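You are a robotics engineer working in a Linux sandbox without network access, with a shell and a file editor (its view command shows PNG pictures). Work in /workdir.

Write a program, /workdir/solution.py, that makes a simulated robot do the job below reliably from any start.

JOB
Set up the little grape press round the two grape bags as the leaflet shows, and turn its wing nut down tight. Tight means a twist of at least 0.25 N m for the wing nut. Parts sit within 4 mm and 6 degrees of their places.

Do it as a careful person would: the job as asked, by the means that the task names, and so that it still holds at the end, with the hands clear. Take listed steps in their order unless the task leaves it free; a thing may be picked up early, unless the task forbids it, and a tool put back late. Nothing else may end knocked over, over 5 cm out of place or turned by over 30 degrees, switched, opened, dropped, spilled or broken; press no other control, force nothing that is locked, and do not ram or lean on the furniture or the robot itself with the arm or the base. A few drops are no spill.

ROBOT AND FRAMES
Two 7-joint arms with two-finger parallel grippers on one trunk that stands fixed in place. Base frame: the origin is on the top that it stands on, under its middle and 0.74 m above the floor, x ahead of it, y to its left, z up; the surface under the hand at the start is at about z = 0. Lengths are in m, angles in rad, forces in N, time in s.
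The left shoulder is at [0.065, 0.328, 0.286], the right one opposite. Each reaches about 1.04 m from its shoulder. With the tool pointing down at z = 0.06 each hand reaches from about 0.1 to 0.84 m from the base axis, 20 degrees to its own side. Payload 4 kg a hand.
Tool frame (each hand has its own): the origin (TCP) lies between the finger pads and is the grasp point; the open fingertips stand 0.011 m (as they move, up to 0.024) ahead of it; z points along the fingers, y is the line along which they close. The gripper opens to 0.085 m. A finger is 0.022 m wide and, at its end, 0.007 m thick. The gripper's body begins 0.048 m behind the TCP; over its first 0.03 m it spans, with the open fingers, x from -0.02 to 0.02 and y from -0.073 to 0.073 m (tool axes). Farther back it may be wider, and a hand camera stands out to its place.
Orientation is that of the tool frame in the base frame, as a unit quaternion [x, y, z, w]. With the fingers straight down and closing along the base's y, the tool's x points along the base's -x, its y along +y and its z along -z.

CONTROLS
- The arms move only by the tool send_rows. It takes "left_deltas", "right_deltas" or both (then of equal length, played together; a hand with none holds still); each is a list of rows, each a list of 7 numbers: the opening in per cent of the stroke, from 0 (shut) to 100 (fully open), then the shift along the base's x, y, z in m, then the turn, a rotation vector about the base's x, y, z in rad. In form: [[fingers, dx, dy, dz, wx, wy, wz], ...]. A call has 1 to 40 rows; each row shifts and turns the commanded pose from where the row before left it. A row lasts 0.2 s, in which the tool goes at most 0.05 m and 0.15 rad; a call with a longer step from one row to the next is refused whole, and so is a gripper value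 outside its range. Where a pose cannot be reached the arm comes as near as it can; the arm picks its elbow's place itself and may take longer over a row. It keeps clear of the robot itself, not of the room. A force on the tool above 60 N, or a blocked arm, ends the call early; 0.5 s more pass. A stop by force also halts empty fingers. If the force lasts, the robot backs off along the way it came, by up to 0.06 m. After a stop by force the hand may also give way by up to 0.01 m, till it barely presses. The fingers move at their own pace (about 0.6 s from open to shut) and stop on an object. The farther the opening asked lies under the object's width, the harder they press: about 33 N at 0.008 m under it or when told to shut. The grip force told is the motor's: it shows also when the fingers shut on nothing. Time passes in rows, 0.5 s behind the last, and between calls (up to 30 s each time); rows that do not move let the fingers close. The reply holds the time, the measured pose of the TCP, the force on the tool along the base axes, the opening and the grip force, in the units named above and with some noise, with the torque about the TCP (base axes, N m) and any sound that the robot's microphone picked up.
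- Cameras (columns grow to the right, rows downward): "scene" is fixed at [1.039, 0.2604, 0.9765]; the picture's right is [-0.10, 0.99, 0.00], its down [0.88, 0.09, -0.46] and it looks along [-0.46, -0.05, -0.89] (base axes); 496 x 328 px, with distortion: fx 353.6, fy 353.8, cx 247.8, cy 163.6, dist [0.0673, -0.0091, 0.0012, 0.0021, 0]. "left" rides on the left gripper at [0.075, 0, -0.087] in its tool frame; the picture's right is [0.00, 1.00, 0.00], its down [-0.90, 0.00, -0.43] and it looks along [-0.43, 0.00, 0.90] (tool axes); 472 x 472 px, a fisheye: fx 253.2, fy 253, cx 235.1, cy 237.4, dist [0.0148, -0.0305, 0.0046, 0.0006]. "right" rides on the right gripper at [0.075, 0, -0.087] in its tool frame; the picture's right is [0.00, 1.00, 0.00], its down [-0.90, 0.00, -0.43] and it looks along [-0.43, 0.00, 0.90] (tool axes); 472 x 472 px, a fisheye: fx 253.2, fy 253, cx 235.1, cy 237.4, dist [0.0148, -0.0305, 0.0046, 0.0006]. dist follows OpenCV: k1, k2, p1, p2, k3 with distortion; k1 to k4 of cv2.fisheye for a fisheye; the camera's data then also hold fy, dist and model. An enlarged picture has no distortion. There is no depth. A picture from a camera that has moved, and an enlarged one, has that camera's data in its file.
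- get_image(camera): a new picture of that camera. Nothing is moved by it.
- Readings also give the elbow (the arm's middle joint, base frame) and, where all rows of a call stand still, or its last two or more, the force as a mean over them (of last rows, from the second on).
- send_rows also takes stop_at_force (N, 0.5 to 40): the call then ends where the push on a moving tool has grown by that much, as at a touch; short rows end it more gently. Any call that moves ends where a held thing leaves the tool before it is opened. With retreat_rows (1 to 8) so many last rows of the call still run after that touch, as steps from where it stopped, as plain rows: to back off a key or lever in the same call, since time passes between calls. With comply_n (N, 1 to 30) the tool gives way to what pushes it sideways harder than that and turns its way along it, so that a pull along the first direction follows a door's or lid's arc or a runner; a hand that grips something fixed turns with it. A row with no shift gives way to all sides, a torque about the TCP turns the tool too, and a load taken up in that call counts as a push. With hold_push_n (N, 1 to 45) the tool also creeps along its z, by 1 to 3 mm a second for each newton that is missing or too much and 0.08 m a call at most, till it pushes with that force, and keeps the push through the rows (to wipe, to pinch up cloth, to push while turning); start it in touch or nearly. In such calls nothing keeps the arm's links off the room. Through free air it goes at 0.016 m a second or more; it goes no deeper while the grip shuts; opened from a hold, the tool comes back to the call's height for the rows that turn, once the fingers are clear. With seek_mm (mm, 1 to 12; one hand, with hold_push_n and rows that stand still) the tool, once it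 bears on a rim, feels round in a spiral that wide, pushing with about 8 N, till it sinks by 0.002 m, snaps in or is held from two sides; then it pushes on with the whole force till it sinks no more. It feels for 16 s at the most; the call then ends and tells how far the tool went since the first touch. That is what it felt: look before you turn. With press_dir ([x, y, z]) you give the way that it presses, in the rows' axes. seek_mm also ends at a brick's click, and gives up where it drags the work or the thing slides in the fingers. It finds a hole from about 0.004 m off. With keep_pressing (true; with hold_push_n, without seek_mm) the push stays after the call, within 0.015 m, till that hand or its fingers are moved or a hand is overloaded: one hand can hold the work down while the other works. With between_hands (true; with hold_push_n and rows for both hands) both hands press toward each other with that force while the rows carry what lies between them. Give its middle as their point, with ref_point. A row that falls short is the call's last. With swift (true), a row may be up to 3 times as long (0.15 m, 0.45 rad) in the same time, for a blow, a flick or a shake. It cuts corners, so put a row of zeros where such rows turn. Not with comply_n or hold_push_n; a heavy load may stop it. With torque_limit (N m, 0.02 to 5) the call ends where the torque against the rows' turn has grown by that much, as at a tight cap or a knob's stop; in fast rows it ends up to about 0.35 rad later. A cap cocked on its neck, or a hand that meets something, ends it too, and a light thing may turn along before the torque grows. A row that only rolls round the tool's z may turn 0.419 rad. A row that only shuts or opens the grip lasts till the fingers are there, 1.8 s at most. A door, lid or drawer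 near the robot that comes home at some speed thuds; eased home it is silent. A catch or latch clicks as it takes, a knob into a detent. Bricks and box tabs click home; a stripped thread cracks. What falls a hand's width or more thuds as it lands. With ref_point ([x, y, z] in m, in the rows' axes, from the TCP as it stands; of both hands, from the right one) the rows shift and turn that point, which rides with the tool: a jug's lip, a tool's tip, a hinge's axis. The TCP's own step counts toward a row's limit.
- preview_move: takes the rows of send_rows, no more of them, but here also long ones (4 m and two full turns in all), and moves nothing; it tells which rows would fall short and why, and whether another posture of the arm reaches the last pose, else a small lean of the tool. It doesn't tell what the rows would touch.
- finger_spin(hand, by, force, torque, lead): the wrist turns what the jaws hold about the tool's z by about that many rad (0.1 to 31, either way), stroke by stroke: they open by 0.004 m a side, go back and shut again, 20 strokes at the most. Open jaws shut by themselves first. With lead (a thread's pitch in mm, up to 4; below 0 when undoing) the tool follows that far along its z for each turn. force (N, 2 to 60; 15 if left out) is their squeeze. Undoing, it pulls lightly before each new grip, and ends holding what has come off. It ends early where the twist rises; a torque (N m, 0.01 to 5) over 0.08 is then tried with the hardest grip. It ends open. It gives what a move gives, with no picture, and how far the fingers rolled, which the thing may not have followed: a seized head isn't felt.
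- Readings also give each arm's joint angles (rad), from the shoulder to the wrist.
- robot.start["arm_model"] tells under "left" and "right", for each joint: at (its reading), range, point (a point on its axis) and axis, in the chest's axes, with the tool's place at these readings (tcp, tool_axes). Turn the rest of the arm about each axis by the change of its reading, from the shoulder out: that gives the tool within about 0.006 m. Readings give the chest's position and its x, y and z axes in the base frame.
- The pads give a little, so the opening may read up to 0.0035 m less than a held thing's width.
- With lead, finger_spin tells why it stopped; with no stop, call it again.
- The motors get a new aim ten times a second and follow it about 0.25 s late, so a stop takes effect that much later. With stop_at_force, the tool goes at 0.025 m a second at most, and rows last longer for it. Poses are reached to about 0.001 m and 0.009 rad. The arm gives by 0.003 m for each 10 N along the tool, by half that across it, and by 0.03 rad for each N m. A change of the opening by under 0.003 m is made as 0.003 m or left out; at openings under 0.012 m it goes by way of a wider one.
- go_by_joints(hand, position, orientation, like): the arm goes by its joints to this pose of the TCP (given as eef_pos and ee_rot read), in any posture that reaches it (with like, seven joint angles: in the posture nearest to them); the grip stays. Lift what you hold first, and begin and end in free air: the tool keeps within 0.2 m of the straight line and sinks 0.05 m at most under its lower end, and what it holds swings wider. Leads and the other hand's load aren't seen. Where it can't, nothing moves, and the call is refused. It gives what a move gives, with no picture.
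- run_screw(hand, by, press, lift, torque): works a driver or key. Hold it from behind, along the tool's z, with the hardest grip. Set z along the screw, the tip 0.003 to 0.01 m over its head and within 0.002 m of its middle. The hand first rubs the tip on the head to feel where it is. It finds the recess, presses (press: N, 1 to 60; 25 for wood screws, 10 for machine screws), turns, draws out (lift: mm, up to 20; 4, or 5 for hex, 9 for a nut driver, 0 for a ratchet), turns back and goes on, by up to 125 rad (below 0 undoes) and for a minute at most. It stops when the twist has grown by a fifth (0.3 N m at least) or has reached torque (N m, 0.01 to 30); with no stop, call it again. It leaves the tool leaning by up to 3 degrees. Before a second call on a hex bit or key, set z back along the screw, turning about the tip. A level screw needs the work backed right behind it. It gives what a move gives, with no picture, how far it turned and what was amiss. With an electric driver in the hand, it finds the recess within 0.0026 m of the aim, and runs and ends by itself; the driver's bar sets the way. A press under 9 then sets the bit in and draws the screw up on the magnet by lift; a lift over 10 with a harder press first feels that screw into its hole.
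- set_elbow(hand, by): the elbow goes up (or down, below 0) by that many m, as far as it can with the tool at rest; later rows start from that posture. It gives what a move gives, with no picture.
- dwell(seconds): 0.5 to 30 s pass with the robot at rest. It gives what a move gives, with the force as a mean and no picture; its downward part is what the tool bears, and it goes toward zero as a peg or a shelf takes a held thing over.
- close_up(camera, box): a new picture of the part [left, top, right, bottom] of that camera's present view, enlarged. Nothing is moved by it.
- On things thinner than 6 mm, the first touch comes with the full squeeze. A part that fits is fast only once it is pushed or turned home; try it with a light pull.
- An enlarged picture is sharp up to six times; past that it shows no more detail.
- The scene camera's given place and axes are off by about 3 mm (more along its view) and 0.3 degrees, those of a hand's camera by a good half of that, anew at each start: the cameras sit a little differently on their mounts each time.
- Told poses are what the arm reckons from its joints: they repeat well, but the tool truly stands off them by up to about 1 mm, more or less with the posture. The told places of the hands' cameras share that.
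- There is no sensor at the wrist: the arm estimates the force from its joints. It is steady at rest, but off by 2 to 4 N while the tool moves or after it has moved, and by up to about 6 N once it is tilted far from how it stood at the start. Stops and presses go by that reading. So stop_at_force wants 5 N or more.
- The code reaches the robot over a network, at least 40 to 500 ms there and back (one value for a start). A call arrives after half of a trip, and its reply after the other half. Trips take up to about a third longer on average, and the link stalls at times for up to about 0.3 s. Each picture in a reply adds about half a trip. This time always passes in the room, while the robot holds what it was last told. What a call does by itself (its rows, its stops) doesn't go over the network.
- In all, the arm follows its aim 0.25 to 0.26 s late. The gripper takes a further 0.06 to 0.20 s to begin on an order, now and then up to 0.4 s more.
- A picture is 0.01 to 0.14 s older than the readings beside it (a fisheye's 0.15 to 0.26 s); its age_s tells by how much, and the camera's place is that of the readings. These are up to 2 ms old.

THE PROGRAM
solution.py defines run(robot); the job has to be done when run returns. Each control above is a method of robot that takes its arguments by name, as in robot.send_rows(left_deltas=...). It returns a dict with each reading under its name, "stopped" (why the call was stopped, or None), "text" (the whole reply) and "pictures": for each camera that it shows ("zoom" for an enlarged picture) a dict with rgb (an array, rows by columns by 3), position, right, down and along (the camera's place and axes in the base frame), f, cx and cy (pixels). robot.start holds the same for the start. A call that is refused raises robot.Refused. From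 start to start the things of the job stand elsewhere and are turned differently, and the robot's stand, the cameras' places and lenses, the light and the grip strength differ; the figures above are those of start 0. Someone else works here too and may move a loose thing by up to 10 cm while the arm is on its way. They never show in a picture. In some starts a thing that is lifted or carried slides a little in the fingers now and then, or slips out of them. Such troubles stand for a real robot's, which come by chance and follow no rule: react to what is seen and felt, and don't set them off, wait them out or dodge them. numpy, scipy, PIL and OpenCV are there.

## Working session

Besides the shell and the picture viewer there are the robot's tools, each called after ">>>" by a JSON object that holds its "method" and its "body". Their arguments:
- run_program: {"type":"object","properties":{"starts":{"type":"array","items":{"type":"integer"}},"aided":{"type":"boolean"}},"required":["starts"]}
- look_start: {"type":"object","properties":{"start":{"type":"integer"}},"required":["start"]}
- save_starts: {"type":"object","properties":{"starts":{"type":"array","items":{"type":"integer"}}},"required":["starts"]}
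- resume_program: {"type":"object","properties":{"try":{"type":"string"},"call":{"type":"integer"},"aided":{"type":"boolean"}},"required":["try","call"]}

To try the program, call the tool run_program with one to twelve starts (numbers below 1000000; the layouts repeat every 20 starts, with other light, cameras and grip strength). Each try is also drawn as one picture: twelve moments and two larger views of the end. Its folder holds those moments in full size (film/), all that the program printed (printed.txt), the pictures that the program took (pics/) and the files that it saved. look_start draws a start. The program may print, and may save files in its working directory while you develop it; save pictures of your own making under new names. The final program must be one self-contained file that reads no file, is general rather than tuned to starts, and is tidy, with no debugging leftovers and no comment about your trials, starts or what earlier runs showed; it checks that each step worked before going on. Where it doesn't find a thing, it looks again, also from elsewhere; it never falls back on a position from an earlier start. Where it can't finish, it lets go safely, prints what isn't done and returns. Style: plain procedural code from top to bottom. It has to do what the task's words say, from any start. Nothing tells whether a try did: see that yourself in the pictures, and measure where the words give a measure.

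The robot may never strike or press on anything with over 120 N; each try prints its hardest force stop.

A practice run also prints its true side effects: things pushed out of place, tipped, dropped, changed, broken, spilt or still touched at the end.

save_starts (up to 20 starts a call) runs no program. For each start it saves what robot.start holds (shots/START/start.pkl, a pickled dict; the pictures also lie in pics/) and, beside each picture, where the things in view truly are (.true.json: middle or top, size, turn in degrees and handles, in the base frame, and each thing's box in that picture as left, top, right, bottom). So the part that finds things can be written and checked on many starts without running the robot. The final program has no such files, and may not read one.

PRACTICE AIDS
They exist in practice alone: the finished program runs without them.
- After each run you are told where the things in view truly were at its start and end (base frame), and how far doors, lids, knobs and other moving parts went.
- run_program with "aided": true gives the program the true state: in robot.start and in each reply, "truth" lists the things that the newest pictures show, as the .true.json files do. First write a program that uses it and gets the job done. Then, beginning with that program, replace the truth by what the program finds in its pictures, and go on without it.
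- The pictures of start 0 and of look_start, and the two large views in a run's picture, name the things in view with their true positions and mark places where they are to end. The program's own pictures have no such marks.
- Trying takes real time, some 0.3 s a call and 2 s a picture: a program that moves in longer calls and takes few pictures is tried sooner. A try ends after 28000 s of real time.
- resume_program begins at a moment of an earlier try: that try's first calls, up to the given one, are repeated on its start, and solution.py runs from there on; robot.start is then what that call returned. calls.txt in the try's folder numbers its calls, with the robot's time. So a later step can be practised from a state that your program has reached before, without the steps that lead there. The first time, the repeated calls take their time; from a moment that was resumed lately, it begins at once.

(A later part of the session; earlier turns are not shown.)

```bash
cd /workdir && cat src/i_work.py src/j_job.py
```

```text
# ---------------------------------------------------------------- picking and placing

# how high a part hovers over its place before it is lowered
HOVER = {"bag": 0.03, "half": 0.03, "staple": 0.04, "board": 0.062, "block": 0.034, "plate": 0.062, "nut": 0.024}
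# from how high a part may be let go where the basket leaves the fingers no room
DROPS = {"board": (0, 0.005, 0.01, 0.015)}
PITCH, TIGHT_TWIST = 0.002, 0.5


def has_moved(world, hand, thing, slack):
    before = thing["pose"]
    if not locate(world, hand, thing):
        look_for(world, hand, thing)
        return True
    shift, angle = gap(before, thing["pose"])
    return shift > slack or angle > 18 * slack


def close_on(world, plan, slack):
    """Goes down to the thing of a plan and shuts the fingers. Returns whether they hold it."""
    hand, thing = plan["hand"], plan["thing"]
    world["opening"][hand], world["goals"] = plan["opening"], [(hand, thing["pose"] @ plan["take"])]
    short_of = plan["take"] @ pose(-plan["run_in"] * UP)
    travel(world, hand, above(hand, thing["pose"] @ short_of, 0.09))
    if has_moved(world, hand, thing, slack):
        return False
    expect(glide(world, hand, above(hand, thing["pose"] @ short_of, 0.035)))
    if has_moved(world, hand, thing, slack):
        return False
    entry, grasp = thing["pose"] @ short_of, thing["pose"] @ plan["take"]
    expect(glide(world, hand, above(hand, entry, 0.03)))
    feel(world, hand, [entry, grasp], 9)
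    if gap(tool(world, hand), grasp)[0] < 0.003:
        set_jaws(world, hand, 0)
        note("grip", jaw_width(world, hand), world["reading"][hand + "_grasp_force"], gap(tool(world, hand), grasp))
        if -0.005 < jaw_width(world, hand) - plan["width"] < 0.004 + 0.02 * gap(plan["take"], plan["grip"])[1]:
            return True
        set_jaws(world, hand, plan["opening"])
    note("missed", gap(tool(world, hand), grasp))
    out = shifted(entry, max(0, tool(world, hand)[2, 3] - entry[2, 3]) * UP)
    expect(glide(world, hand, out, above(hand, entry, 0.09)))
    if not has_moved(world, hand, thing, slack):
        world["failures"][hand].append(grasp)
    return False


def pick(world, make_plan):
    """Takes up the thing of a plan, which is made anew whenever the thing has moved. Returns the plan."""
    for slack in (0.005, 0.005, 0.007, 0.009, 0.009):
        plan = make_plan()
        hand, thing = plan["hand"], plan["thing"]
        note("plan", thing["kind"], hand, round(plan["cost"], 1), thing["pose"][:3, 3], plan["opening"], stances_of(hand, thing["pose"] @ plan["take"])[0], "stop" in plan)
        if close_on(world, plan, slack):
            break
    else:
        lose(thing, "cannot be taken up")
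    world["load"] = thing
    held = inv(plan["grip"]) @ plan["take"] @ inv(tool(world, hand)) @ thing["pose"]
    source = [] if thing.get("astray") else [thing["pose"]]
    thing.update(held=held, width=plan["width"], depth_error=None, in_the_way=False, balked=False, source=source)
    lifted = above(hand, tool(world, hand), 0.025 if is_upright(thing) and thing["kind"] != "staple" else 0.04)
    expect(glide(world, hand, lifted, stride=0.008))
    thing["pose"] = tool(world, hand) @ thing["held"]
    seen = sight_load(world, hand, [look(world, hand, outline_of(thing))])
    expect(not seen and "stop" not in plan and "the %s is not seen in the fingers" % thing["kind"])
    return plan


def release(world, hand, back=0.0):
    """Opens the fingers a little, and draws them back along their length by so much and then straight up."""
    load = world["load"]
    load["pose"] = tool(world, hand) @ load["held"]
    set_jaws(world, hand, max(jaw_width(world, hand), load["width"]) + RELEASE)
    world["load"] = None
    clear = tool(world, hand) @ pose(-back * UP)
    feel(world, hand, [clear, above(hand, clear, 0.02)], 10)
    expect(glide(world, hand, above(hand, tool(world, hand), 0.06)))


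def the_basket(world):
    return [thing for thing in the_press(world) if thing["kind"] == "half"]


def eyes_near(world, T):
    """The two eyes of the basket that are nearest to a pose."""
    eyes = np.concatenate([apply(half["pose"], EYE * [(1, 1, 1), (-1, 1, 1)]) for half in the_basket(world)])
    return eyes[np.argsort(np.linalg.norm(eyes - T[:3, 3], axis=1))[:2]]


def target_of(world, kind, place):
    """The pose of a place; for a staple, midway between the basket's eyes as they stand."""
    target = the_pan(world)["pose"] @ place
    if kind == "staple":
        target[:2, 3] = eyes_near(world, target).mean(0)[:2]
    return target


def aim(world, hand, place):
    """Sights the load and the press together. Returns the load's target."""
    load = world["load"]
    load["pose"] = tool(world, hand) @ load["held"]
    near = apply(target_of(world, load["kind"], place), SHAPES[load["kind"]]["corners"])
    views = [look(world, hand), look(world, hand, np.r_[outline_of(load), near])]
    expect(not sight_load(world, hand, views[1:]) and "the %s is not seen in the fingers" % load["kind"])
    sight_press(world, views)
    if load["kind"] == "staple":
        spans = freedom((0.001, 0.001, 0.0005), (0, 0, 0.7))
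        for half in the_basket(world):
            half["pose"] = refit(world, views[1:], half, spans, search=False)[0]
        note("eyes", apply(inv(the_pan(world)["pose"]), eyes_near(world, load["pose"])) * 1000)
    return target_of(world, load["kind"], place)


def lower(world, hand, place, drop):
    """Brings the load over its place in the press and lowers it there."""
    load, kind = world["load"], world["load"]["kind"]
    target, rise = target_of(world, kind, place), HOVER[kind] * UP
    aside = 0.02 * unit((apply(target, SHAPES[kind]["middle"]) - the_pan(world)["pose"][:3, 3]) * (1, 1, 0))
    if kind in ("plate", "nut"):
        aside = -0.06 * unit((target @ inv(load["held"]))[:3, 0] * (1, 1, 0))
    aside *= kind != "staple"
    world["goals"].append((hand, target @ inv(load["held"])))
    travel(world, hand, shifted(target, rise + aside) @ inv(load["held"]))
    for force in (8, 12, 16):
        goal = aim(world, hand, place) @ inv(load["held"])
        expect(glide(world, hand, shifted(goal, rise), stride=0.008))
        if not feel(world, hand, [shifted(goal, rise - 0.007 * UP)], 8):
            feel(world, hand, [shifted(goal, rise - 0.011 * UP), shifted(goal, drop * UP)], force)
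        short = tool(world, hand)[2, 3] - goal[2, 3]
        note("lower", (tool(world, hand)[:3, 3] - goal[:3, 3]) * 1000, world["reading"]["stopped"] and world["reading"]["stopped"][:40], world["reading"][hand + "_ft_force"])
        if short < drop + (0.003 if world["reading"]["stopped"] else 0.005):
            return
        expect(not holds(world, hand) and "the %s has left the fingers" % kind)
        back_up = shifted(tool(world, hand), rise - short * UP)
        expect(glide(world, hand, back_up, shifted(goal, rise + aside), stride=0.008))
    lose(the_pan(world), "does not take the %s, and is looked over" % kind)


def set_down(world, hand, target):
    """Puts the load on the table, or a staple in its holder. Unless it surely lies as meant, it counts as lost.

    A load that touches too early is tried elsewhere; if it does so there too, it has turned in the fingers."""
    load, kind = world["load"], world["load"]["kind"]
    world["goals"].append((hand, target @ inv(load["held"])))
    travel(world, hand, above(hand, target @ inv(load["held"]), 0.04))
    load["pose"] = tool(world, hand) @ load["held"]
    seen = sight_load(world, hand, [look(world, hand, outline_of(load))])
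    if kind == "staple" and target[2, 2] > 0.99:
        holder = [thing for thing in world["things"] if thing["kind"] == "holder"][0]
        if not locate(world, hand, holder):
            lose(holder, "is not where it was")
        target = min(free_slots(world), key=lambda slot: sum(gap(slot, target)))
    goal = target @ inv(load["held"])
    feel(world, hand, [above(hand, goal, 0.032), goal], 8)
    note("set down", (tool(world, hand)[:3, 3] - goal[:3, 3]) * 1000, world["reading"]["stopped"] and world["reading"]["stopped"][:40])
    early = tool(world, hand)[2, 3] > goal[2, 3] + 0.012
    if early and seen and not load["balked"]:
        load["balked"] = True
        glide(world, hand, above(hand, tool(world, hand), 0.04))
        raise RuntimeError("the %s cannot be set down there" % kind)
    aslant = kind != "staple" and target[2, 2] < 0.99
    release(world, hand, 0.035 * (aslant or kind == "half"))
    load.update(pose=target, astray=target[2, 2] < 0.99, lost=early or aslant or not seen)
    if load["lost"]:
        world["fallen"].add(kind)


def drag_clear(world, thing):
    """Draws a part that the fingers cannot get round along the table, with their shut tips pressed on it."""
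    plan = plan_drag(world, thing)
    expect(not plan and "the %s cannot be drawn into the open" % thing["kind"])
    hand, touch, shift = plan
    note("DRAG", thing["kind"], hand, touch[:3, 3], touch[:3, 2], shift)
    world["opening"][hand] = 0.0
    travel(world, hand, above(hand, touch, 0.05))
    feel(world, hand, [above(hand, touch, 0.01), shifted(touch, -0.004 * UP)], 6)
    play(world, hand, np.tile(np.r_[shift / 15, 0, 0, 0], (15, 1)), hold_push_n=8, press_dir=[0, 0, -1])
    note("dragged", tool(world, hand)[:3, 3], world["reading"]["stopped"])
    thing.update(pose=shifted(thing["pose"], shift), lost=True, boxed_in=0)
    expect(glide(world, hand, above(hand, tool(world, hand), 0.06)))


def check_place(world, hand, thing, place):
    """Looks at a part that was let go, and finds how it truly lies."""
    view = look(world, hand)
    thing["pose"] = the_pan(world)["pose"] @ place
    sight_press(world, [view])
    spans = freedom((0.003, 0.003, 0.002), (1.5, 1.5, 6))
    thing["pose"], share, _ = pin_down(world, view, thing, spans, [the_pan(world)["pose"] @ place])
    note("check", thing["kind"], round(share, 2), 0, (middle_of(thing) - middle_of(dict(thing, pose=the_pan(world)["pose"] @ place))) * 1000, np.degrees(rotvec((inv(the_pan(world)["pose"] @ place) @ thing["pose"])[:3, :3])))
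    if share < 0.45:
        lose(thing, "is not seen in its place")


def roll_of(hand, T):
    return stances_of(hand, T)[0, 5]


def regrip_nut(world, hand, nut):
    """Turns the open hand back above the nut's wings, and takes the nut by its hub."""
    nut["pose"] = flat(*nut["pose"][:3, 3], yaw_of(nut["pose"]))
    views = [look(world, hand, outline_of(nut))]
    starts = [nut["pose"] @ flat(0, 0, 0, yaw) for yaw in np.arange(0, np.pi, np.pi / 5)]
    nut["pose"], share, _ = refit(world, views, nut, freedom((0.002, 0.002, 0.003), (0, 0, 22)), starts)
    note("nut", round(share, 2), nut["pose"][:3, 3] * 1000, np.degrees(yaw_of(nut["pose"])), [(t["centre"], t["yaw"]) for t in DEV.get("truth", []) if t["name"] == "wing nut"])
    if share < 0.45:
        lose(nut, "is not seen on the spindle")
    grasps = [nut["pose"] @ flat(0, 0, 0.006 + linkage(nut["width"])[1], yaw) @ pose(R=DOWN) for yaw in (0, np.pi)]
    grasp = min(grasps, key=lambda T: abs(roll_of(hand, T) - 0.9))
    world["opening"][hand] = nut["width"] + 0.016
    travel(world, hand, shifted(grasp, 0.045 * UP))
    feel(world, hand, [shifted(grasp, 0.035 * UP), grasp], 9)
    set_jaws(world, hand, 0)
    world["load"], nut["held"] = nut, inv(tool(world, hand)) @ nut["pose"]
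    expect(not holds(world, hand) and "the fingers missed the wing nut")


def screw_down(world, hand, nut):
    """Turns the wing nut down in half turns, and in small steps at the last, till it is tight.

    The wrist's torque is read roughly: the mean over three steps counts, less what it reads while the nut runs free."""
    running, steps = nut.setdefault("running", [world["reading"][hand + "_wrist_torque"][2]]), None
    for _ in range(400):
        if roll_of(hand, tool(world, hand)) < -1.5 or not holds(world, hand):
            release(world, hand)
            regrip_nut(world, hand, nut)
        T = tool(world, hand)
        if steps is None:
            stride = 0.12 if nut["pose"][2, 3] > NUT_SEAT + 0.0015 else 0.07
            rows = np.tile([0, 0, 0, 0, 0, -stride], (min(40, int((roll_of(hand, T) + 1.6) / stride) + 1), 1))
            options = {"torque_limit": 0.35, "hold_push_n": 6}
        else:
            rows, options = np.tile([0, 0, -0.025 * PITCH / (2 * np.pi), 0, 0, -0.025], (2, 1)), {}
        stop = play(world, hand, rows, ref_point=(T[:3, :3] @ nut["held"][:3, 3] * (1, 1, 0)).tolist(), **options)
        nut["pose"], torque = tool(world, hand) @ nut["held"], world["reading"][hand + "_wrist_torque"][2]
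        note("turn", steps is not None, round(roll_of(hand, tool(world, hand)) - roll_of(hand, T), 3), round(nut["pose"][2, 3] * 1000, 1), round(torque, 2), round(np.median(running), 2), [t["yaw"] for t in DEV.get("truth", []) if t["name"] in ("wing nut", "thrust plate")], stop and stop[:70])
        if steps is not None:
            steps.append(torque)
            if len(steps) >= 3 and np.mean(steps[-3:]) - np.median(running) > TIGHT_TWIST:
                return
        elif nut["pose"][2, 3] > NUT_SEAT + 0.0025 or not stop:
            running.append(torque)
        elif "torque" in stop:
            steps = []
    raise RuntimeError("the wing nut does not get tight")


# ---------------------------------------------------------------- the job

MOST_MOVES, MOST_MISHAPS = 90, 8


def near_press(world, thing, margin):
    return np.linalg.norm((middle_of(thing) - the_pan(world)["pose"][:3, 3])[:2]) < 0.11 + margin


def strays(world):
    """The parts that lie in the pan but are not in place, the uppermost first."""
    inside = [t for t in world["things"] if t.get("astray") and near_press(world, t, 0) and middle_of(t)[2] > FLOOR]
    return sorted(inside, key=lambda thing: -middle_of(thing)[2])


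def sits(world, thing, place, slack):
    """Whether a part sits within the slack (m) of a place, and is tilted and turned off it by as little."""
    kind, target = thing["kind"], the_pan(world)["pose"] @ place
    off = middle_of(thing) - apply(target, SHAPES[kind]["middle"])
    proud = np.abs(outline_of(thing)[:, 2] - outline_of(dict(thing, pose=target))[:, 2]).max()
    tilt = np.arccos(min(1, thing["pose"][2, 2]))
    turned = 0 if kind == "plate" else min(gap(T, thing["pose"])[1] for T in alike(kind, target))
    return max(np.hypot(*off[:2]), abs(off[2]), proud - 0.002) < slack and max(tilt, turned) < 23 * slack


def tighten(world, hand, step, nut):
    """Runs the wing nut, which is on the spindle, down and tight."""
    if not world["load"]:
        hover_over(world, hand, nut["pose"][:3, 3], 0)
        regrip_nut(world, hand, nut)
    screw_down(world, hand, nut)
    note("tight")
    release(world, hand)
    nut.update(step=step, seat=0, astray=False)


def plan_step(world, kind, options):
    """The next move towards one of the options (place, drop) for a kind; what lies astray in the press comes first."""
    loose = strays(world) or [t for t in world["things"] if t["kind"] == kind and "step" not in t]
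    expect(not loose and "no %s is found" % kind)
    first = loose[0]
    if len(strays(world)) > 1 or first["kind"] != kind:
        plan = plan_removal(world, loose)
    else:
        targets = [(shifted(the_pan(world)["pose"] @ place, drop * UP), 200 * drop) for place, drop in options]
        plan = plan_part(world, loose, targets)
    if not plan:
        first["boxed_in"] = first.get("boxed_in", 0) + 1
        lose(first, "cannot be gripped where it lies")
    plan["thing"]["boxed_in"] = 0
    return plan


def advance(world, step):
    """Makes one move of a step: books a part that sits well, clears the press, or brings a part in or nearer."""
    kind, slack = STEPS[step][0], 0.0032 + 0.0004 * world["redone"][step]
    for thing in (t for t in strays(world) if t["kind"] == kind):
        if thing.get("threaded"):
            return tighten(world, thing["threaded"], step, thing)
        for seat, place in free_places(world, step):
            if kind != "nut" and not thing.get("in_the_way") and sits(world, thing, place, slack):
                return thing.update(step=step, seat=seat, astray=False)
    world["redone"][step] += bool(strays(world))
    options = [(T, drop) for _, place in free_places(world, step) for drop in DROPS.get(kind, (0,))
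               for T in (turned_round(place, 18) if kind == "nut" else alike(kind, place))]
    plan = pick(world, lambda: plan_step(world, kind, options))
    hand, thing = plan["hand"], plan["thing"]
    if "stop" in plan:
        set_down(world, hand, plan["stop"])
        return search_for_lost(world)
    place, drop = options[plan["choice"]]
    lower(world, hand, place, drop)
    thing["astray"] = True
    if kind == "nut":
        thing["threaded"] = hand
        return tighten(world, hand, step, thing)
    release(world, hand)
    check_place(world, hand, thing, place)


def put_away(world):
    """Frees the hand: what it still holds goes back to where it came from, or else to a free spot on the table."""
    hand, load = world["busy"], world["load"]
    world["reading"] = world["robot"].dwell(seconds=0.8)
    for who, goal in world["goals"] if not load or holds(world, hand) else ():
        world["failures"][who].append(goal)
    world["goals"] = []
    if load and load.get("threaded"):
        release(world, hand)
    elif load and holds(world, hand):
        kind, spots = load["kind"], free_spots(world, load)
        as_held = tipped(kind, [rotvec((tool(world, hand) @ load["held"])[:3, :3])])
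        stops = ([(T, -4) for T in load["source"]] + [(T, 0) for spot in spots for T in rests_at(kind, spot)]
                 + [(T, 8) for spot in spots for T in over_spot(kind, spot, as_held)])
        expect(not stops and "there is no room on the table for the %s" % kind)
        targets, costs = map(np.array, zip(*stops))
        costs = costs + effort(world, hand, targets @ inv(load["held"]), 1.1)
        load["source"] = []
        set_down(world, hand, targets[costs.argmin()])
    elif load:
        load.update(pose=tool(world, hand) @ load["held"], lost=True)
        world["fallen"].add(load["kind"])
        world["load"] = None


def review_press(world, views):
    """Takes a part that has been knocked out of its place off the books, and with it the parts of later steps."""
    knocked = len(STEPS)
    for thing in sorted((t for t in the_press(world) if "step" in t), key=lambda t: t["step"]):
        before = refit(world, views, thing, freedom((0.001, 0.001, 0.001), (0.5, 0.5, 1)), search=False)[1]
        T, share, count = refit(world, views, thing, freedom((0.008, 0.008, 0.003), (4, 4, 10)))
        note("review", thing["kind"], round(before, 2), round(share, 2), count, 1000 * distance(thing, dict(thing, pose=T)))
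        if count > 90 and (share < 0.45 or share > before + 0.05):
            thing.update(pose=T, lost=share < 0.6)
        place = STEPS[thing["step"]][1][thing["seat"]]
        if thing["step"] > knocked or thing.get("lost") or not sits(world, thing, place, 0.0048):
            knocked = min(knocked, thing.pop("step"))
            thing["astray"] = True


def search_for_lost(world):
    """Searches for each thing that is lost, and forgets one that is not found near where it was."""
    for thing in iter(lambda: next((t for t in world["things"] if t.get("lost")), None), None):
        known = sum(t["kind"] == thing["kind"] and not t.get("lost") for t in world["things"])
        views = search_for(world, thing) if known < COUNTS[thing["kind"]] else None
        if not views and thing["kind"] == "pan":
            thing["lost"] = False
        elif not views:
            world["things"] = [t for t in world["things"] if t is not thing]
        elif near_press(world, thing, SHAPES[thing["kind"]]["radius"]):
            review_press(world, views)


def open_up(world):
    """Marks the parts of the latest step to be taken off again, so that the fingers get at a stray."""
    placed = [thing for thing in the_press(world) if "step" in thing]
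    latest = max((thing["step"] for thing in placed), default=None)
    for thing in placed:
        if thing["step"] == latest:
            del thing["step"]
            thing.update(astray=True, in_the_way=True)


def regroup(world):
    """After a mishap: frees the hand and finds what is lost; after several, takes stock of the table anew."""
    put_away(world)
    if (np.abs(joints(world, world["busy"])[[2, 4]]) > (0.6, 1.9)).any():
        park(world, world["busy"])
    search_for_lost(world)
    if any(thing.get("boxed_in", 0) > 1 and thing["kind"] in ("bag", "half", "staple") for thing in strays(world)):
        open_up(world)
    for thing in [t for t in world["things"] if t.get("boxed_in", 0) > 1 and middle_of(t)[2] < 0.028]:
        succeeds(world, 1, drag_clear, thing)
        search_for_lost(world)
    if world["mishaps"] % 3 == 0:
        world["things"] = [t for t in world["things"]
                           if t["kind"] in ("pan", "leaflet") or "step" in t or t.get("astray")]
    if missing(world):
        survey(world)
        sharpen(world)
        search_for_lost(world)
    note([(t["kind"], np.round(middle_of(t)[:2], 3).tolist(), round(np.degrees(yaw_of(t["pose"])))) for t in world["things"] if "step" not in t])


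def begin(world):
    """Takes stock of the table, and finds how the hands' cameras sit."""
    world["things"] = []
    unfold(world)
    survey(world)
    for hand in ("right", "left"):
        calibrate(world, hand)
    sharpen(world)
    note([(t["kind"], np.round(middle_of(t)[:2], 3).tolist(), round(np.degrees(yaw_of(t["pose"])))) for t in world["things"]])


def let_down(world):
    """Lowers the load where it is till it bears on something, and lets it go."""
    hand = world["busy"]
    feel(world, hand, [shifted(tool(world, hand), (0.012 - tool(world, hand)[2, 3]) * UP)], 8)
    release(world, hand)


def assemble(world):
    """Works on the first of the leaflet's steps that is not done, till all are or too many moves in a row go wrong."""
    for _ in range(MOST_MOVES):
        if not open_steps(world) or world["mishaps"] > MOST_MISHAPS:
            return
        if succeeds(world, 1, advance, open_steps(world)[0]):
            world["mishaps"], world["goals"] = 0, []
        else:
            world["mishaps"] += 1
            if not succeeds(world, 3, regroup):
                return


def run(robot):
    world = {
        "robot": robot, "reading": robot.start,
        "opening": dict.fromkeys(HANDS, STROKE),     # what each gripper is told
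        "mounts": dict.fromkeys(HANDS, np.eye(4)),   # how each hand's camera sits off its told place
        "busy": None, "load": None,                  # the hand that is at work, and what it holds
        "things": [], "fallen": set(),               # what is known on the table, and the kinds that have slipped
        "bare": np.zeros(TABLE_SIZE, bool),          # where bare table was seen
        "goals": [],                                 # the tool poses of the present move
        "failures": {hand: [] for hand in HANDS},    # tool poses at which a move went wrong
        "mishaps": 0, "redone": [0] * len(STEPS),    # moves gone wrong in a row, and parts set anew in each step
    }
    if succeeds(world, 3, begin):
        assemble(world)
    if not succeeds(world, 3, put_away) and world["load"]:
        succeeds(world, 1, let_down)
    if world["busy"] and not succeeds(world, 3, park, world["busy"]):
        print("Not done: the hands are not clear.")
    undone = ["%s (%d)" % (STEPS[step][0], len(free_places(world, step))) for step in open_steps(world)]
    print("Not done: " + ", ".join(undone) + "." if undone else "The press is set up and its wing nut is tight.")
```

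```bash
cd /workdir && cat src/e_reach.py src/g_move.py
```

```text
# ---------------------------------------------------------------- reach and room

SHOULDERS = {"left": np.array([0.06, 0.33, 0.2858]), "right": np.array([0.06, -0.33, 0.2858])}
UPPER_ARM, FOREARM, HAND_LENGTH = 0.4207, 0.3144, 0.3095
DOWN = np.diag([1.0, -1.0, -1.0])
MARGINS = ((0.008, 0.0), (0.005, 0.4), (0.003, 1.2), (0.0015, 3.0))


def turns(angles, axis):
    return Rotation.from_rotvec(np.outer(angles, axis)).as_matrix()


def stances_of(hand, poses):
    """Tool poses as stances: the wrist's bearing, reach and height from the shoulder, two leans and a roll.

    The leans turn with the roll, so a load stays upright on the way from one stance to another."""
    poses = np.reshape(poses, (-1, 4, 4))
    wrist = poses[:, :3, 3] - HAND_LENGTH * poses[:, :3, 2] - SHOULDERS[hand]
    bearing = np.arctan2(wrist[:, 1], wrist[:, 0])
    R = turns(-bearing, UP) @ poses[:, :3, :3] @ DOWN
    lean = unit(np.cross(R[:, 2], UP)) * np.arccos(np.clip(R[:, 2, 2:], -1, 1))
    R = R @ Rotation.from_rotvec(-lean).as_matrix()
    return np.c_[bearing, np.hypot(wrist[:, 0], wrist[:, 1]), wrist[:, 2], lean[:, :2],
                 np.arctan2(R[:, 1, 0], R[:, 0, 0])]


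def hand_turns(stances):
    lean = Rotation.from_rotvec(np.c_[stances[:, 3:5], np.zeros(len(stances))]).as_matrix()
    return turns(stances[:, 5], UP) @ lean @ DOWN


def poses_of(hand, stances):
    stances = np.atleast_2d(stances)
    bearing, reach, height = stances[:, :3].T
    poses = np.tile(np.eye(4), (len(stances), 1, 1))
    poses[:, :3, :3] = turns(bearing, UP) @ hand_turns(stances)
    poses[:, :3, 3] = (SHOULDERS[hand] + np.c_[reach * np.cos(bearing), reach * np.sin(bearing), height]
                       + HAND_LENGTH * poses[:, :3, 2])
    return poses


def joints_of(stances):
    """Joint angles with the elbow up, each counted as a right-handed turn of the upright arm."""
    bearing, reach, height = stances[:, :3].T
    cosine = (reach ** 2 + height ** 2 - UPPER_ARM ** 2 - FOREARM ** 2) / (2 * UPPER_ARM * FOREARM)
    elbow = np.arccos(np.clip(cosine, -1, 1))
    shoulder = np.arctan2(reach, height) - np.arctan2(FOREARM * np.sin(elbow), UPPER_ARM + FOREARM * np.cos(elbow))
    M = turns(-shoulder - elbow, (0, 1, 0)) @ hand_turns(stances) * (-1, -1, 1)
    way = np.where(M[:, 0, 2] < 0, -1, 1)
    return np.c_[bearing, shoulder, 0 * bearing, elbow, np.arctan2(way * M[:, 1, 2], way * M[:, 0, 2]),
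                 way * np.arccos(np.clip(M[:, 2, 2], -1, 1)), np.arctan2(way * M[:, 2, 1], -way * M[:, 2, 0])]


def strain(stances):
    """How near the arm comes to its limits: 0 when at ease, 1 at the limit, more out of reach."""
    stances = np.atleast_2d(stances)
    bearing, _, _, elbow, twist, bend, roll = joints_of(stances).T
    roll = np.maximum(np.abs(roll), np.abs(stances[:, 5]))
    return np.clip([(np.abs(bearing) - 2.0) / 0.7, (0.7 - elbow) / 0.45, (elbow - 2.25) / 0.22,
                    (np.abs(twist) - 0.6) / 1.1, (np.abs(bend) - 1.8) / 0.18, (roll - 2.2) / 0.6], 0, None).max(0)


def raised(stances, heights):
    """The stances at those heights at least, drawn in where the arm could not reach them."""
    stances = np.atleast_2d(stances)
    options = np.repeat(stances[:, None], 60, 1)
    options[..., 2] = np.maximum(stances[:, 2], heights)[:, None]
    options[..., 1] -= 0.005 * np.arange(60)
    easy = strain(options.reshape(-1, 6)).reshape(-1, 60) <= np.maximum(1.0, strain(stances))[:, None]
    return options[np.arange(len(stances)), easy.argmax(1)]


def above(hand, T, by):
    stance = stances_of(hand, T)
    return poses_of(hand, raised(stance, stance[:, 2] + by))[0]


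def arm_points(hand, stances):
    """For each stance, points on the underside of the upper arm and the forearm, outside of the shoulder's post."""
    bearing, shoulder = joints_of(stances)[:, :2].T
    elbow = UPPER_ARM * np.c_[np.sin(shoulder), np.cos(shoulder)]
    upper, lower_arm = np.linspace(0.4 * elbow, elbow, 18, axis=1), np.linspace(elbow, stances[:, 1:3], 22, axis=1)
    underside = np.maximum(np.concatenate([upper, lower_arm], 1) - (0, 0.05), (0.1, -1))
    points = np.concatenate([np.insert(underside, 1, y, 2) for y in (-0.045, 0, 0.045)], 1)
    return points @ turns(bearing, UP).transpose(0, 2, 1) + SHOULDERS[hand]


def from_posts(points):
    return np.linalg.norm(points[..., None, :2] - POSTS, axis=-1).min(-1)


def relief(things, centre, size, cell):
    """A map of the heights of things and of the robot's stand, out to size from the centre."""
    low, count = np.asarray(centre)[:2] - size, int(2 * size / cell)
    heights = np.zeros((count, count), np.float32)
    for shape, T in [(SHAPES[t["kind"]], t["pose"]) for t in things] + [(SHAPES["robot"], np.eye(4))]:
        points = apply(T, shape["points"])
        cells = np.rint((points[:, :2] - low) / cell).astype(int)
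        inside = ((cells >= 0) & (cells < count)).all(1)
        np.maximum.at(heights, tuple(cells[inside].T), points[inside, 2])
        for piece in (p for p in shape["pieces"] if p["solid"]):
            cells = (apply(T, piece["corners"])[:, :2] - low) / cell
            a, b = (np.clip(np.ceil(c), 0, count).astype(int) for c in (cells.min(0), cells.max(0)))
            grid = low + cell * np.moveaxis(np.mgrid[a[0]:b[0], a[1]:b[1]], 0, 2)
            normals = piece["normals"] @ T[:3, :3].T
            slope = np.where(np.abs(normals[:, 2]) < 1e-6, 1e-6, normals[:, 2])
            level = (piece["offsets"] + normals @ T[:3, 3] - grid @ normals[:, :2].T) / slope
            top, bottom = level[..., slope > 0].min(2), level[..., slope < 0].max(2)
            patch = heights[a[0]:b[0], a[1]:b[1]]
            np.maximum(patch, np.where(top >= bottom, top, 0), out=patch)
    return {"low": low, "cell": cell, 0: heights}


def heights_under(ground, points, margin):
    """The heights under the points of the relief, which is widened by the margin."""
    if margin not in ground:
        radius = margin / ground["cell"]
        x, y = np.mgrid[-int(radius):int(radius) + 1, -int(radius):int(radius) + 1]
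        ground[margin] = cv2.dilate(ground[0], (np.hypot(x, y) <= radius).astype(np.uint8))
    cells = np.clip(np.rint((points[..., :2] - ground["low"]) / ground["cell"]).astype(int), 0, len(ground[0]) - 1)
    return ground[margin][cells[..., 0], cells[..., 1]]


def headroom(ground, points, margin):
    return (points[..., 2] - heights_under(ground, points, margin)).min(-1)


def tightness(ground, points):
    """A cost for the room that the points have beside things; endless where they have none."""
    cost = np.inf
    for margin, price in MARGINS[::-1]:
        if headroom(ground, points, margin) < 0.002:
            break
        cost = price
    return cost


def whole_relief(things):
    return relief(things, (0.3, 0.1), 1.0, 0.004)


def riding(poses, points):
    return points @ poses[:, :3, :3].transpose(0, 2, 1) + poses[:, None, :3, 3]


def over_the_relief(hand, way, heights, body, ground):
    """The stances of a way, lifted on ramps till the body and the arm clear everything; None if they cannot."""
    tcp = poses_of(hand, way)[:, :3, 3]
    along = np.r_[0, np.cumsum(np.linalg.norm(np.diff(np.c_[tcp[:, :2], 0.05 * way[:, 5]], axis=0), axis=1))]
    for _ in range(8):
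        heights = (heights - 2.5 * np.abs(along[:, None] - along)).max(1)
        stances = raised(way, heights)
        points = np.concatenate([riding(poses_of(hand, stances), body), arm_points(hand, stances)], 1)
        lack = np.maximum(0.02 - headroom(ground, points, 0.016), 0)
        if lack.max() < 0.005:
            return stances if strain(stances).max() <= max(1.15, *strain(way[[0, -1]])) else None
        heights = stances[:, 2] + lack
        if heights.max() > 0.55:
            break
    return None


def carrying_risk(poses, load, ground, table):
    """A cost for a way: its length, weighted by how far and onto what the load would fall."""
    points = riding(poses, load)
    risk = (1 + 12 * points[..., 2].min(1) + 5 * (heights_under(ground, points, 0.016) > 0).any(1)
            + 40 * (~on_table(table, points)).mean(1))
    return risk[1:] @ np.linalg.norm(np.diff(points.mean(1), axis=0), axis=1)


def way_through(*stances):
    """Stances about a centimetre apart, on straight legs through the given ones."""
    legs = []
    for a, b in zip(stances, stances[1:]):
        length = np.abs(b - a) @ ((a[1] + b[1]) / 2 + 0.05, 1, 0, 0.3, 0.3, 0.1)
        legs.append(np.linspace(a, b, int(length / 0.01) + 3))
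    return np.concatenate(legs)


def straight_up(stance, height):
    return raised(np.tile(stance, (8, 1)), np.linspace(stance[2], height, 8))


def find_route(hand, start, goal, fingers, load, ground, table):
    """A way from pose to pose in three legs: up, across and down. A load is carried low and over bare table.

    The way across is straight or bowed; where a post stands in it, the hand swings round close to its shoulder."""
    a, b = stances_of(hand, [start, goal])
    straight, radius = way_through(a, b), (a[1] + b[1]) / 2 + 0.05
    chord = (b - a)[:2] * (radius, 1)
    sideways = np.r_[chord[1] / radius, -chord[0], 0, 0, 0, 0] / (np.linalg.norm(chord) + 0.1)
    bow = np.outer(np.sin(np.linspace(0, np.pi, len(straight))), sideways)
    bowed = [straight + size * bow for size in (0, 0.06, -0.06, 0.12, -0.12, 0.18, -0.18, 0.25, -0.25)]
    rolls = sorted((0, 1.57, -1.57), key=lambda roll: abs(roll - a[5]) + abs(roll - b[5]))
    tucked = [way_through(a, *(np.array([s[0], reach, s[2], 0, 0, roll]) for s in (a, b)), b)
              for reach in (0.45, 0.3, 0.2, 0.17) for roll in rolls]
    for ways, floor in itertools.product((bowed, tucked), np.arange(min(a[2], b[2]), 0.5, 0.06)):
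        routes = []
        for way in map(np.copy, ways):
            if len(load):
                way[1:-1, 2] = min(a[2], b[2])
            way = over_the_relief(hand, way, np.maximum(way[:, 2], floor), np.r_[fingers, load], ground)
            if way is not None:
                legs = (straight_up(a, way[0, 2]), way, straight_up(b, way[-1, 2])[::-1])
                routes.append([poses_of(hand, leg) for leg in legs])
                if not len(load):
                    return routes[0]
        if routes:
            return min(routes, key=lambda route: carrying_risk(route[1], load, ground, table))
    return None


# ---------------------------------------------------------------- moving the arms

JOINT_SIGNS = {"left": np.array([-1, 1, 1, 1, 1, 1, 1]), "right": np.array([1, 1, -1, 1, -1, 1, -1])}
PARKED = {"left": np.array([1.3, 0.32, 0.42, 0, 0, 0]), "right": np.array([-1.3, 0.32, 0.42, 0, 0, 0])}
STRETCHED = np.array([0, 0.45, 0.42, 0, -1.3, 0])


def tool(world, hand):
    reading = world["reading"]
    return pose(reading[hand + "_eef_pos"], Rotation.from_quat(reading[hand + "_ee_rot"]).as_matrix())


def jaw_width(world, hand):
    return world["reading"][hand + "_gripper_width"]


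def joints(world, hand):
    return world["reading"][hand + "_joint angles"] * JOINT_SIGNS[hand]


def holds(world, hand):
    return world["opening"][hand] == 0 and jaw_width(world, hand) > 0.004


def play(world, hand, steps, **options):
    """Plays steps of six numbers at the hand's present opening. Returns why they were stopped, or None."""
    rows = [[100 * world["opening"][hand] / STROKE, *map(float, step)] for step in steps]
    for first in range(0, len(rows), 40):
        world["reading"] = world["robot"].send_rows(**{hand + "_deltas": rows[first:first + 40]}, **options)
        if world["reading"]["stopped"]:
            return world["reading"]["stopped"]
    return None


def set_jaws(world, hand, width):
    world["opening"][hand] = float(np.clip(width, 0, STROKE))
    play(world, hand, np.zeros((3, 6)))


def steps_between(A, B):
    return np.c_[B[:, :3, 3] - A[:, :3, 3], rotvec(B[:, :3, :3] @ A[:, :3, :3].transpose(0, 2, 1))]


def steps_along(poses, stride, eased=True):
    """Steps through the poses, none longer than the stride."""
    poses = np.array(poses)
    steps = steps_between(poses[:-1], poses[1:])
    lengths = np.maximum(np.linalg.norm(steps[:, :3], axis=1), np.linalg.norm(steps[:, 3:], axis=1) / 3)
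    marks = np.r_[0, np.cumsum(lengths + 1e-9)]
    if marks[-1] < 1e-5:
        return np.zeros((0, 6))
    share = np.linspace(0, 1, int((1.5 if eased else 1) * marks[-1] / stride) + 2)
    at = np.minimum(marks[-1] * (share * share * (3 - 2 * share) if eased else share), marks[-1])
    path = np.tile(np.eye(4), (len(at), 1, 1))
    path[:, :3, :3] = Slerp(marks, Rotation.from_matrix(poses[:, :3, :3]))(at).as_matrix()
    path[:, :3, 3] = np.c_[tuple(np.interp(at, marks, poses[:, k, 3]) for k in range(3))]
    return steps_between(path[:-1], path[1:])


def glide(world, hand, *goals, stride=0.012):
    """Straight moves through free air."""
    poses = [tool(world, hand), *goals]
    return play(world, hand, np.concatenate([steps_along(leg, stride) for leg in zip(poses, poses[1:])]
                                            + [np.zeros((1, 6))]))


def feel(world, hand, goals, force):
    """A slow move through the goals that ends at a touch."""
    return play(world, hand, steps_along([tool(world, hand), *goals], 0.004, False), stop_at_force=force)


def go_by_joints(world, hand, stance):
    T = poses_of(hand, stance)[0]
    world["reading"] = world["robot"].go_by_joints(
        hand=hand, position=T[:3, 3].tolist(), orientation=Rotation.from_matrix(T[:3, :3]).as_quat().tolist(),
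        like=(joints_of(stance[None])[0] * JOINT_SIGNS[hand]).tolist())


def keep_posture(world, hand, goal):
    """Brings an elbow that has wandered sideways back up; high over the table, the arm goes on by its joints."""
    stances = stances_of(hand, [tool(world, hand), goal])
    wanted = joints_of(stances)[0]
    if stances[:, 2].min() > 0.38 and not world["load"] and np.abs(joints(world, hand) - wanted).max() > 0.6:
        succeeds(world, 1, go_by_joints, hand, stances[1])
    elif world["reading"][hand + "_elbow"][2] < SHOULDERS[hand][2] + UPPER_ARM * np.cos(wanted[1]) - 0.015:
        world["reading"] = world["robot"].set_elbow(hand=hand, by=0.3)
    note("posture", joints(world, hand) - wanted)


def standing(world):
    """The things that are not in a hand."""
    return [thing for thing in world["things"] if thing is not world["load"]]


def travel(world, hand, goal):
    """Takes the tool over everything to the goal, once the other hand is out of the way."""
    other = HANDS[hand == "left"]
    if world["busy"] == other:
        park(world, other)
    world["busy"] = hand
    fingers, load = skin(gripper(max(jaw_width(world, hand), world["opening"][hand])))[::3], np.zeros((0, 3))
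    if world["load"]:
        load = apply(world["load"]["held"], skin(SHAPES[world["load"]["kind"]])[::3])
    route = find_route(hand, tool(world, hand), goal, fingers, load, whole_relief(standing(world)),
                       table_top(world["bare"]))
    expect(route is None and "no free way for the %s hand" % hand)
    stride = 0.03 if world["load"] else 0.048
    expect(play(world, hand, np.concatenate([steps_along(leg, stride) for leg in route] + [np.zeros((1, 6))])))
    note("joints", hand, np.array(world["reading"][hand + "_joint angles"]) * JOINT_SIGNS[hand] - joints_of(stances_of(hand, goal))[0])
    keep_posture(world, hand, goal)
    short, angle = gap(tool(world, hand), goal)
    if short > 0.01 or angle > 0.06:
        glide(world, hand, above(hand, tool(world, hand), 0.04))
        raise RuntimeError("the %s hand fell short of its goal" % hand)


def park(world, hand):
    """Takes the hand up and out to the side. A wrist that has flipped over is stretched out to turn it back."""
    travel(world, hand, poses_of(hand, PARKED[hand])[0])
    for stance in (STRETCHED, PARKED[hand]) if joints(world, hand)[5] < 0 else ():
        travel(world, hand, poses_of(hand, stance)[0])


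def unfold(world):
    """Lifts both hands and brings the arms into the elbow-up posture, out at the sides."""
    for hand in HANDS:
        glide(world, hand, above(hand, tool(world, hand), 0.41 - tool(world, hand)[2, 3]), stride=0.04)
    for hand in HANDS:
        go_by_joints(world, hand, PARKED[hand])
    world["busy"] = None
```

```bash
cd /workdir && cat t_right.py t_state.py src/x_chaos.py src/x_c1.py src/x_c2.py build.py n.sh
```

```text
from t_state import *
world,v,d=state(sys.argv[1],int(sys.argv[2])); rng=np.random.default_rng(int(sys.argv[3]))
pan=the_pan(world)['pose']
for kind in sys.argv[4:]:
  for n,rest in enumerate(toppled(kind)+(tipped(kind,[(np.pi,0,0)]) if kind=='half' else [])):
    for rep in range(3):
        thing=[t for t in world['things'] if t['kind']==kind][0]; old=dict(thing)
        others=[t for t in world['things'] if t is not thing]; ground=whole_relief(others)
        while True:
            spot=np.r_[pan[:2,3]+rng.uniform(-.3,.3,2),0]
            T=flat(*spot,rng.uniform(0,6.28))@shifted(rest,-apply(rest,SHAPES[kind]['middle'])*(1,1,0))
            P=apply(T,skin(SHAPES[kind]))
            if heights_under(ground,P,.004).max()==0 and on_table(table_top(world['bare']),P).all(): break
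        thing.update(pose=T,astray=True); t0=time.time()
        p=plan_righting(world,thing)
        if p:
            s=[stances_of(p['hand'],X)[0] for X in (T@p['take'],p['stop']@p['grip'])]
            print(kind,n,spot[:2].round(2),'%.0fs'%(time.time()-t0),p['hand'],'cost %.1f w %.3f open %.3f run %.2f skew %.2f'%(p['cost'],p['width'],p['opening'],p['run_in'],gap(p['take'],p['grip'])[1]),'leans',[round(np.degrees(np.hypot(*x[3:5]))) for x in s],'tilt',round(np.degrees(np.arccos(p['stop'][2,2]))),'drop %.3f'%apply(p['stop'],SHAPES[kind]['corners'])[:,2].min(),flush=True)
        else: print(kind,n,spot[:2].round(2),'%.0fs'%(time.time()-t0),None,flush=True)
        thing.clear(); thing.update(old)
from showview import *
load('d_find','e_reach','f_plan'); globals().update(G)
def state(run,n):
    bare=np.zeros(TABLE_SIZE,bool)
    for f in sorted(glob.glob(f'runs/{run}/view*.pkl'))[:8]:
        v,d=getview(run,int(f[-8:-4])); v['blockers'].append((SHAPES['robot'],np.eye(4),0)); bare|=table_seen(v)
    v,d=getview(run,n)
    return {'things':d['things'],'bare':bare,'failures':{h:[] for h in HANDS}},v,d


# dev only: deliberate drops
CHAOS = {}


def chaos_drop(world, hand, spec, place):
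    load = world["load"]; kind = load["kind"]
    rng = np.random.default_rng(DEV["calls"])
    where, tip, height = spec
    if where == "place":
        rise = HOVER[kind] * UP
        travel(world, hand, shifted(target_of(world, kind, place), rise) @ inv(load["held"]))
        goal = aim(world, hand, place) @ inv(load["held"])
        glide(world, hand, shifted(goal, rise), stride=0.008)
        feel(world, hand, [shifted(goal, height * UP)], 8)
        note("CHAOS", kind, spec)
        set_jaws(world, hand, max(load["width"], jaw_width(world, hand)) + 0.008)
        glide(world, hand, above(hand, tool(world, hand), 0.06))
        raise RuntimeError("chaos drop")
    if where == "press":
        T = shifted(the_pan(world)["pose"] @ place, np.r_[rng.normal(size=2) * 0.02, HOVER[kind] + height])
        T = twisted(T, np.r_[0, 0, 0, tip], apply(T, SHAPES[kind]["middle"]))
        goal = T @ inv(load["held"])
    else:
        best = None
        for spot in free_spots(world, load)[:2]:
            for yaw in np.arange(0, 6.28, 0.3):
                T = flat(*spot, yaw) @ pose(R=turn(tip))
                T = shifted(T, (height - apply(T, SHAPES[kind]["corners"])[:, 2].min()) * UP)
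                e = effort(world, hand, (T @ inv(load["held"]))[None], 1.4)[0]
                if best is None or e < best[0]:
                    best = (e, T)
        goal = best[1] @ inv(load["held"])
    note("CHAOS", kind, spec)
    travel(world, hand, goal)
    set_jaws(world, hand, 0.07)
    glide(world, hand, above(hand, tool(world, hand), 0.06))
    raise RuntimeError("chaos drop")


_lower = lower
def lower(world, hand, place, drop):
    todo = CHAOS.get(world["load"]["kind"], [])
    if todo:
        spec = todo.pop(0)
        if spec:
            chaos_drop(world, hand, spec, place)
    _lower(world, hand, place, drop)


MOST_MISHAPS = 4
CHAOS.update(bag=[("place", 0, 0.02)], half=[None, ("place", 0, 0.02)], staple=[None, ("place", 0, 0.02)], board=[None, ("place", 0, 0.03)], block=[None, None, ("place", 0, 0.015)], plate=[("place", 0, 0.03)], nut=[("place", 0, 0.004)])

CHAOS.update(staple=[("table", (0, 0.9, 0), 0.015), None, ("table", (0, -0.9, 0), 0.015)])
FORCED = {"staple": 2, "block": 2}
_plan_part, _plan_transfer = plan_part, plan_transfer
def plan_part(world, loose, targets):
    kind = loose[0]["kind"]
    lying = [t for t in loose if not is_upright(t)]
    if FORCED.get(kind) and (lying or kind != "staple"):
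        FORCED[kind] -= 1
        if lying and lying[0] is not loose[0]:
            k = [t is lying[0] for t in world["things"]].index(True)
            world["things"].insert(0, world["things"].pop(k)); FORCED[kind] += 1
        return None
    return _plan_part(world, loose, targets)
def plan_transfer(world, loose, targets):
    if loose[0]["kind"] == "staple" and not any(map(is_upright, loose)) and targets[0][0][2, 3] > 0.05:
        return None
    return _plan_transfer(world, loose, targets)
import sys,glob,os,re
args=sys.argv[1:]
main=sorted(os.path.basename(p)[:-3] for p in glob.glob('/workdir/src/[a-w]*_*.py'))
text=''.join(open(f'/workdir/src/{n}.py').read() for n in main+args)
if not args:
    text=''.join(l for l in text.splitlines(True) if not re.match(r'\s*(note\(|if "[A-Z]+" in globals\(\))',l))
open('/workdir/solution.py','w').write(text)
#!/bin/bash
# n.sh RUN [pattern]
grep -E "${2:-CHAOS|SEARCH|TROUBLE|CRASH|plan|check|review|missed|tight}" runs/$1/notes.txt | cut -c1-${3:-170}
```

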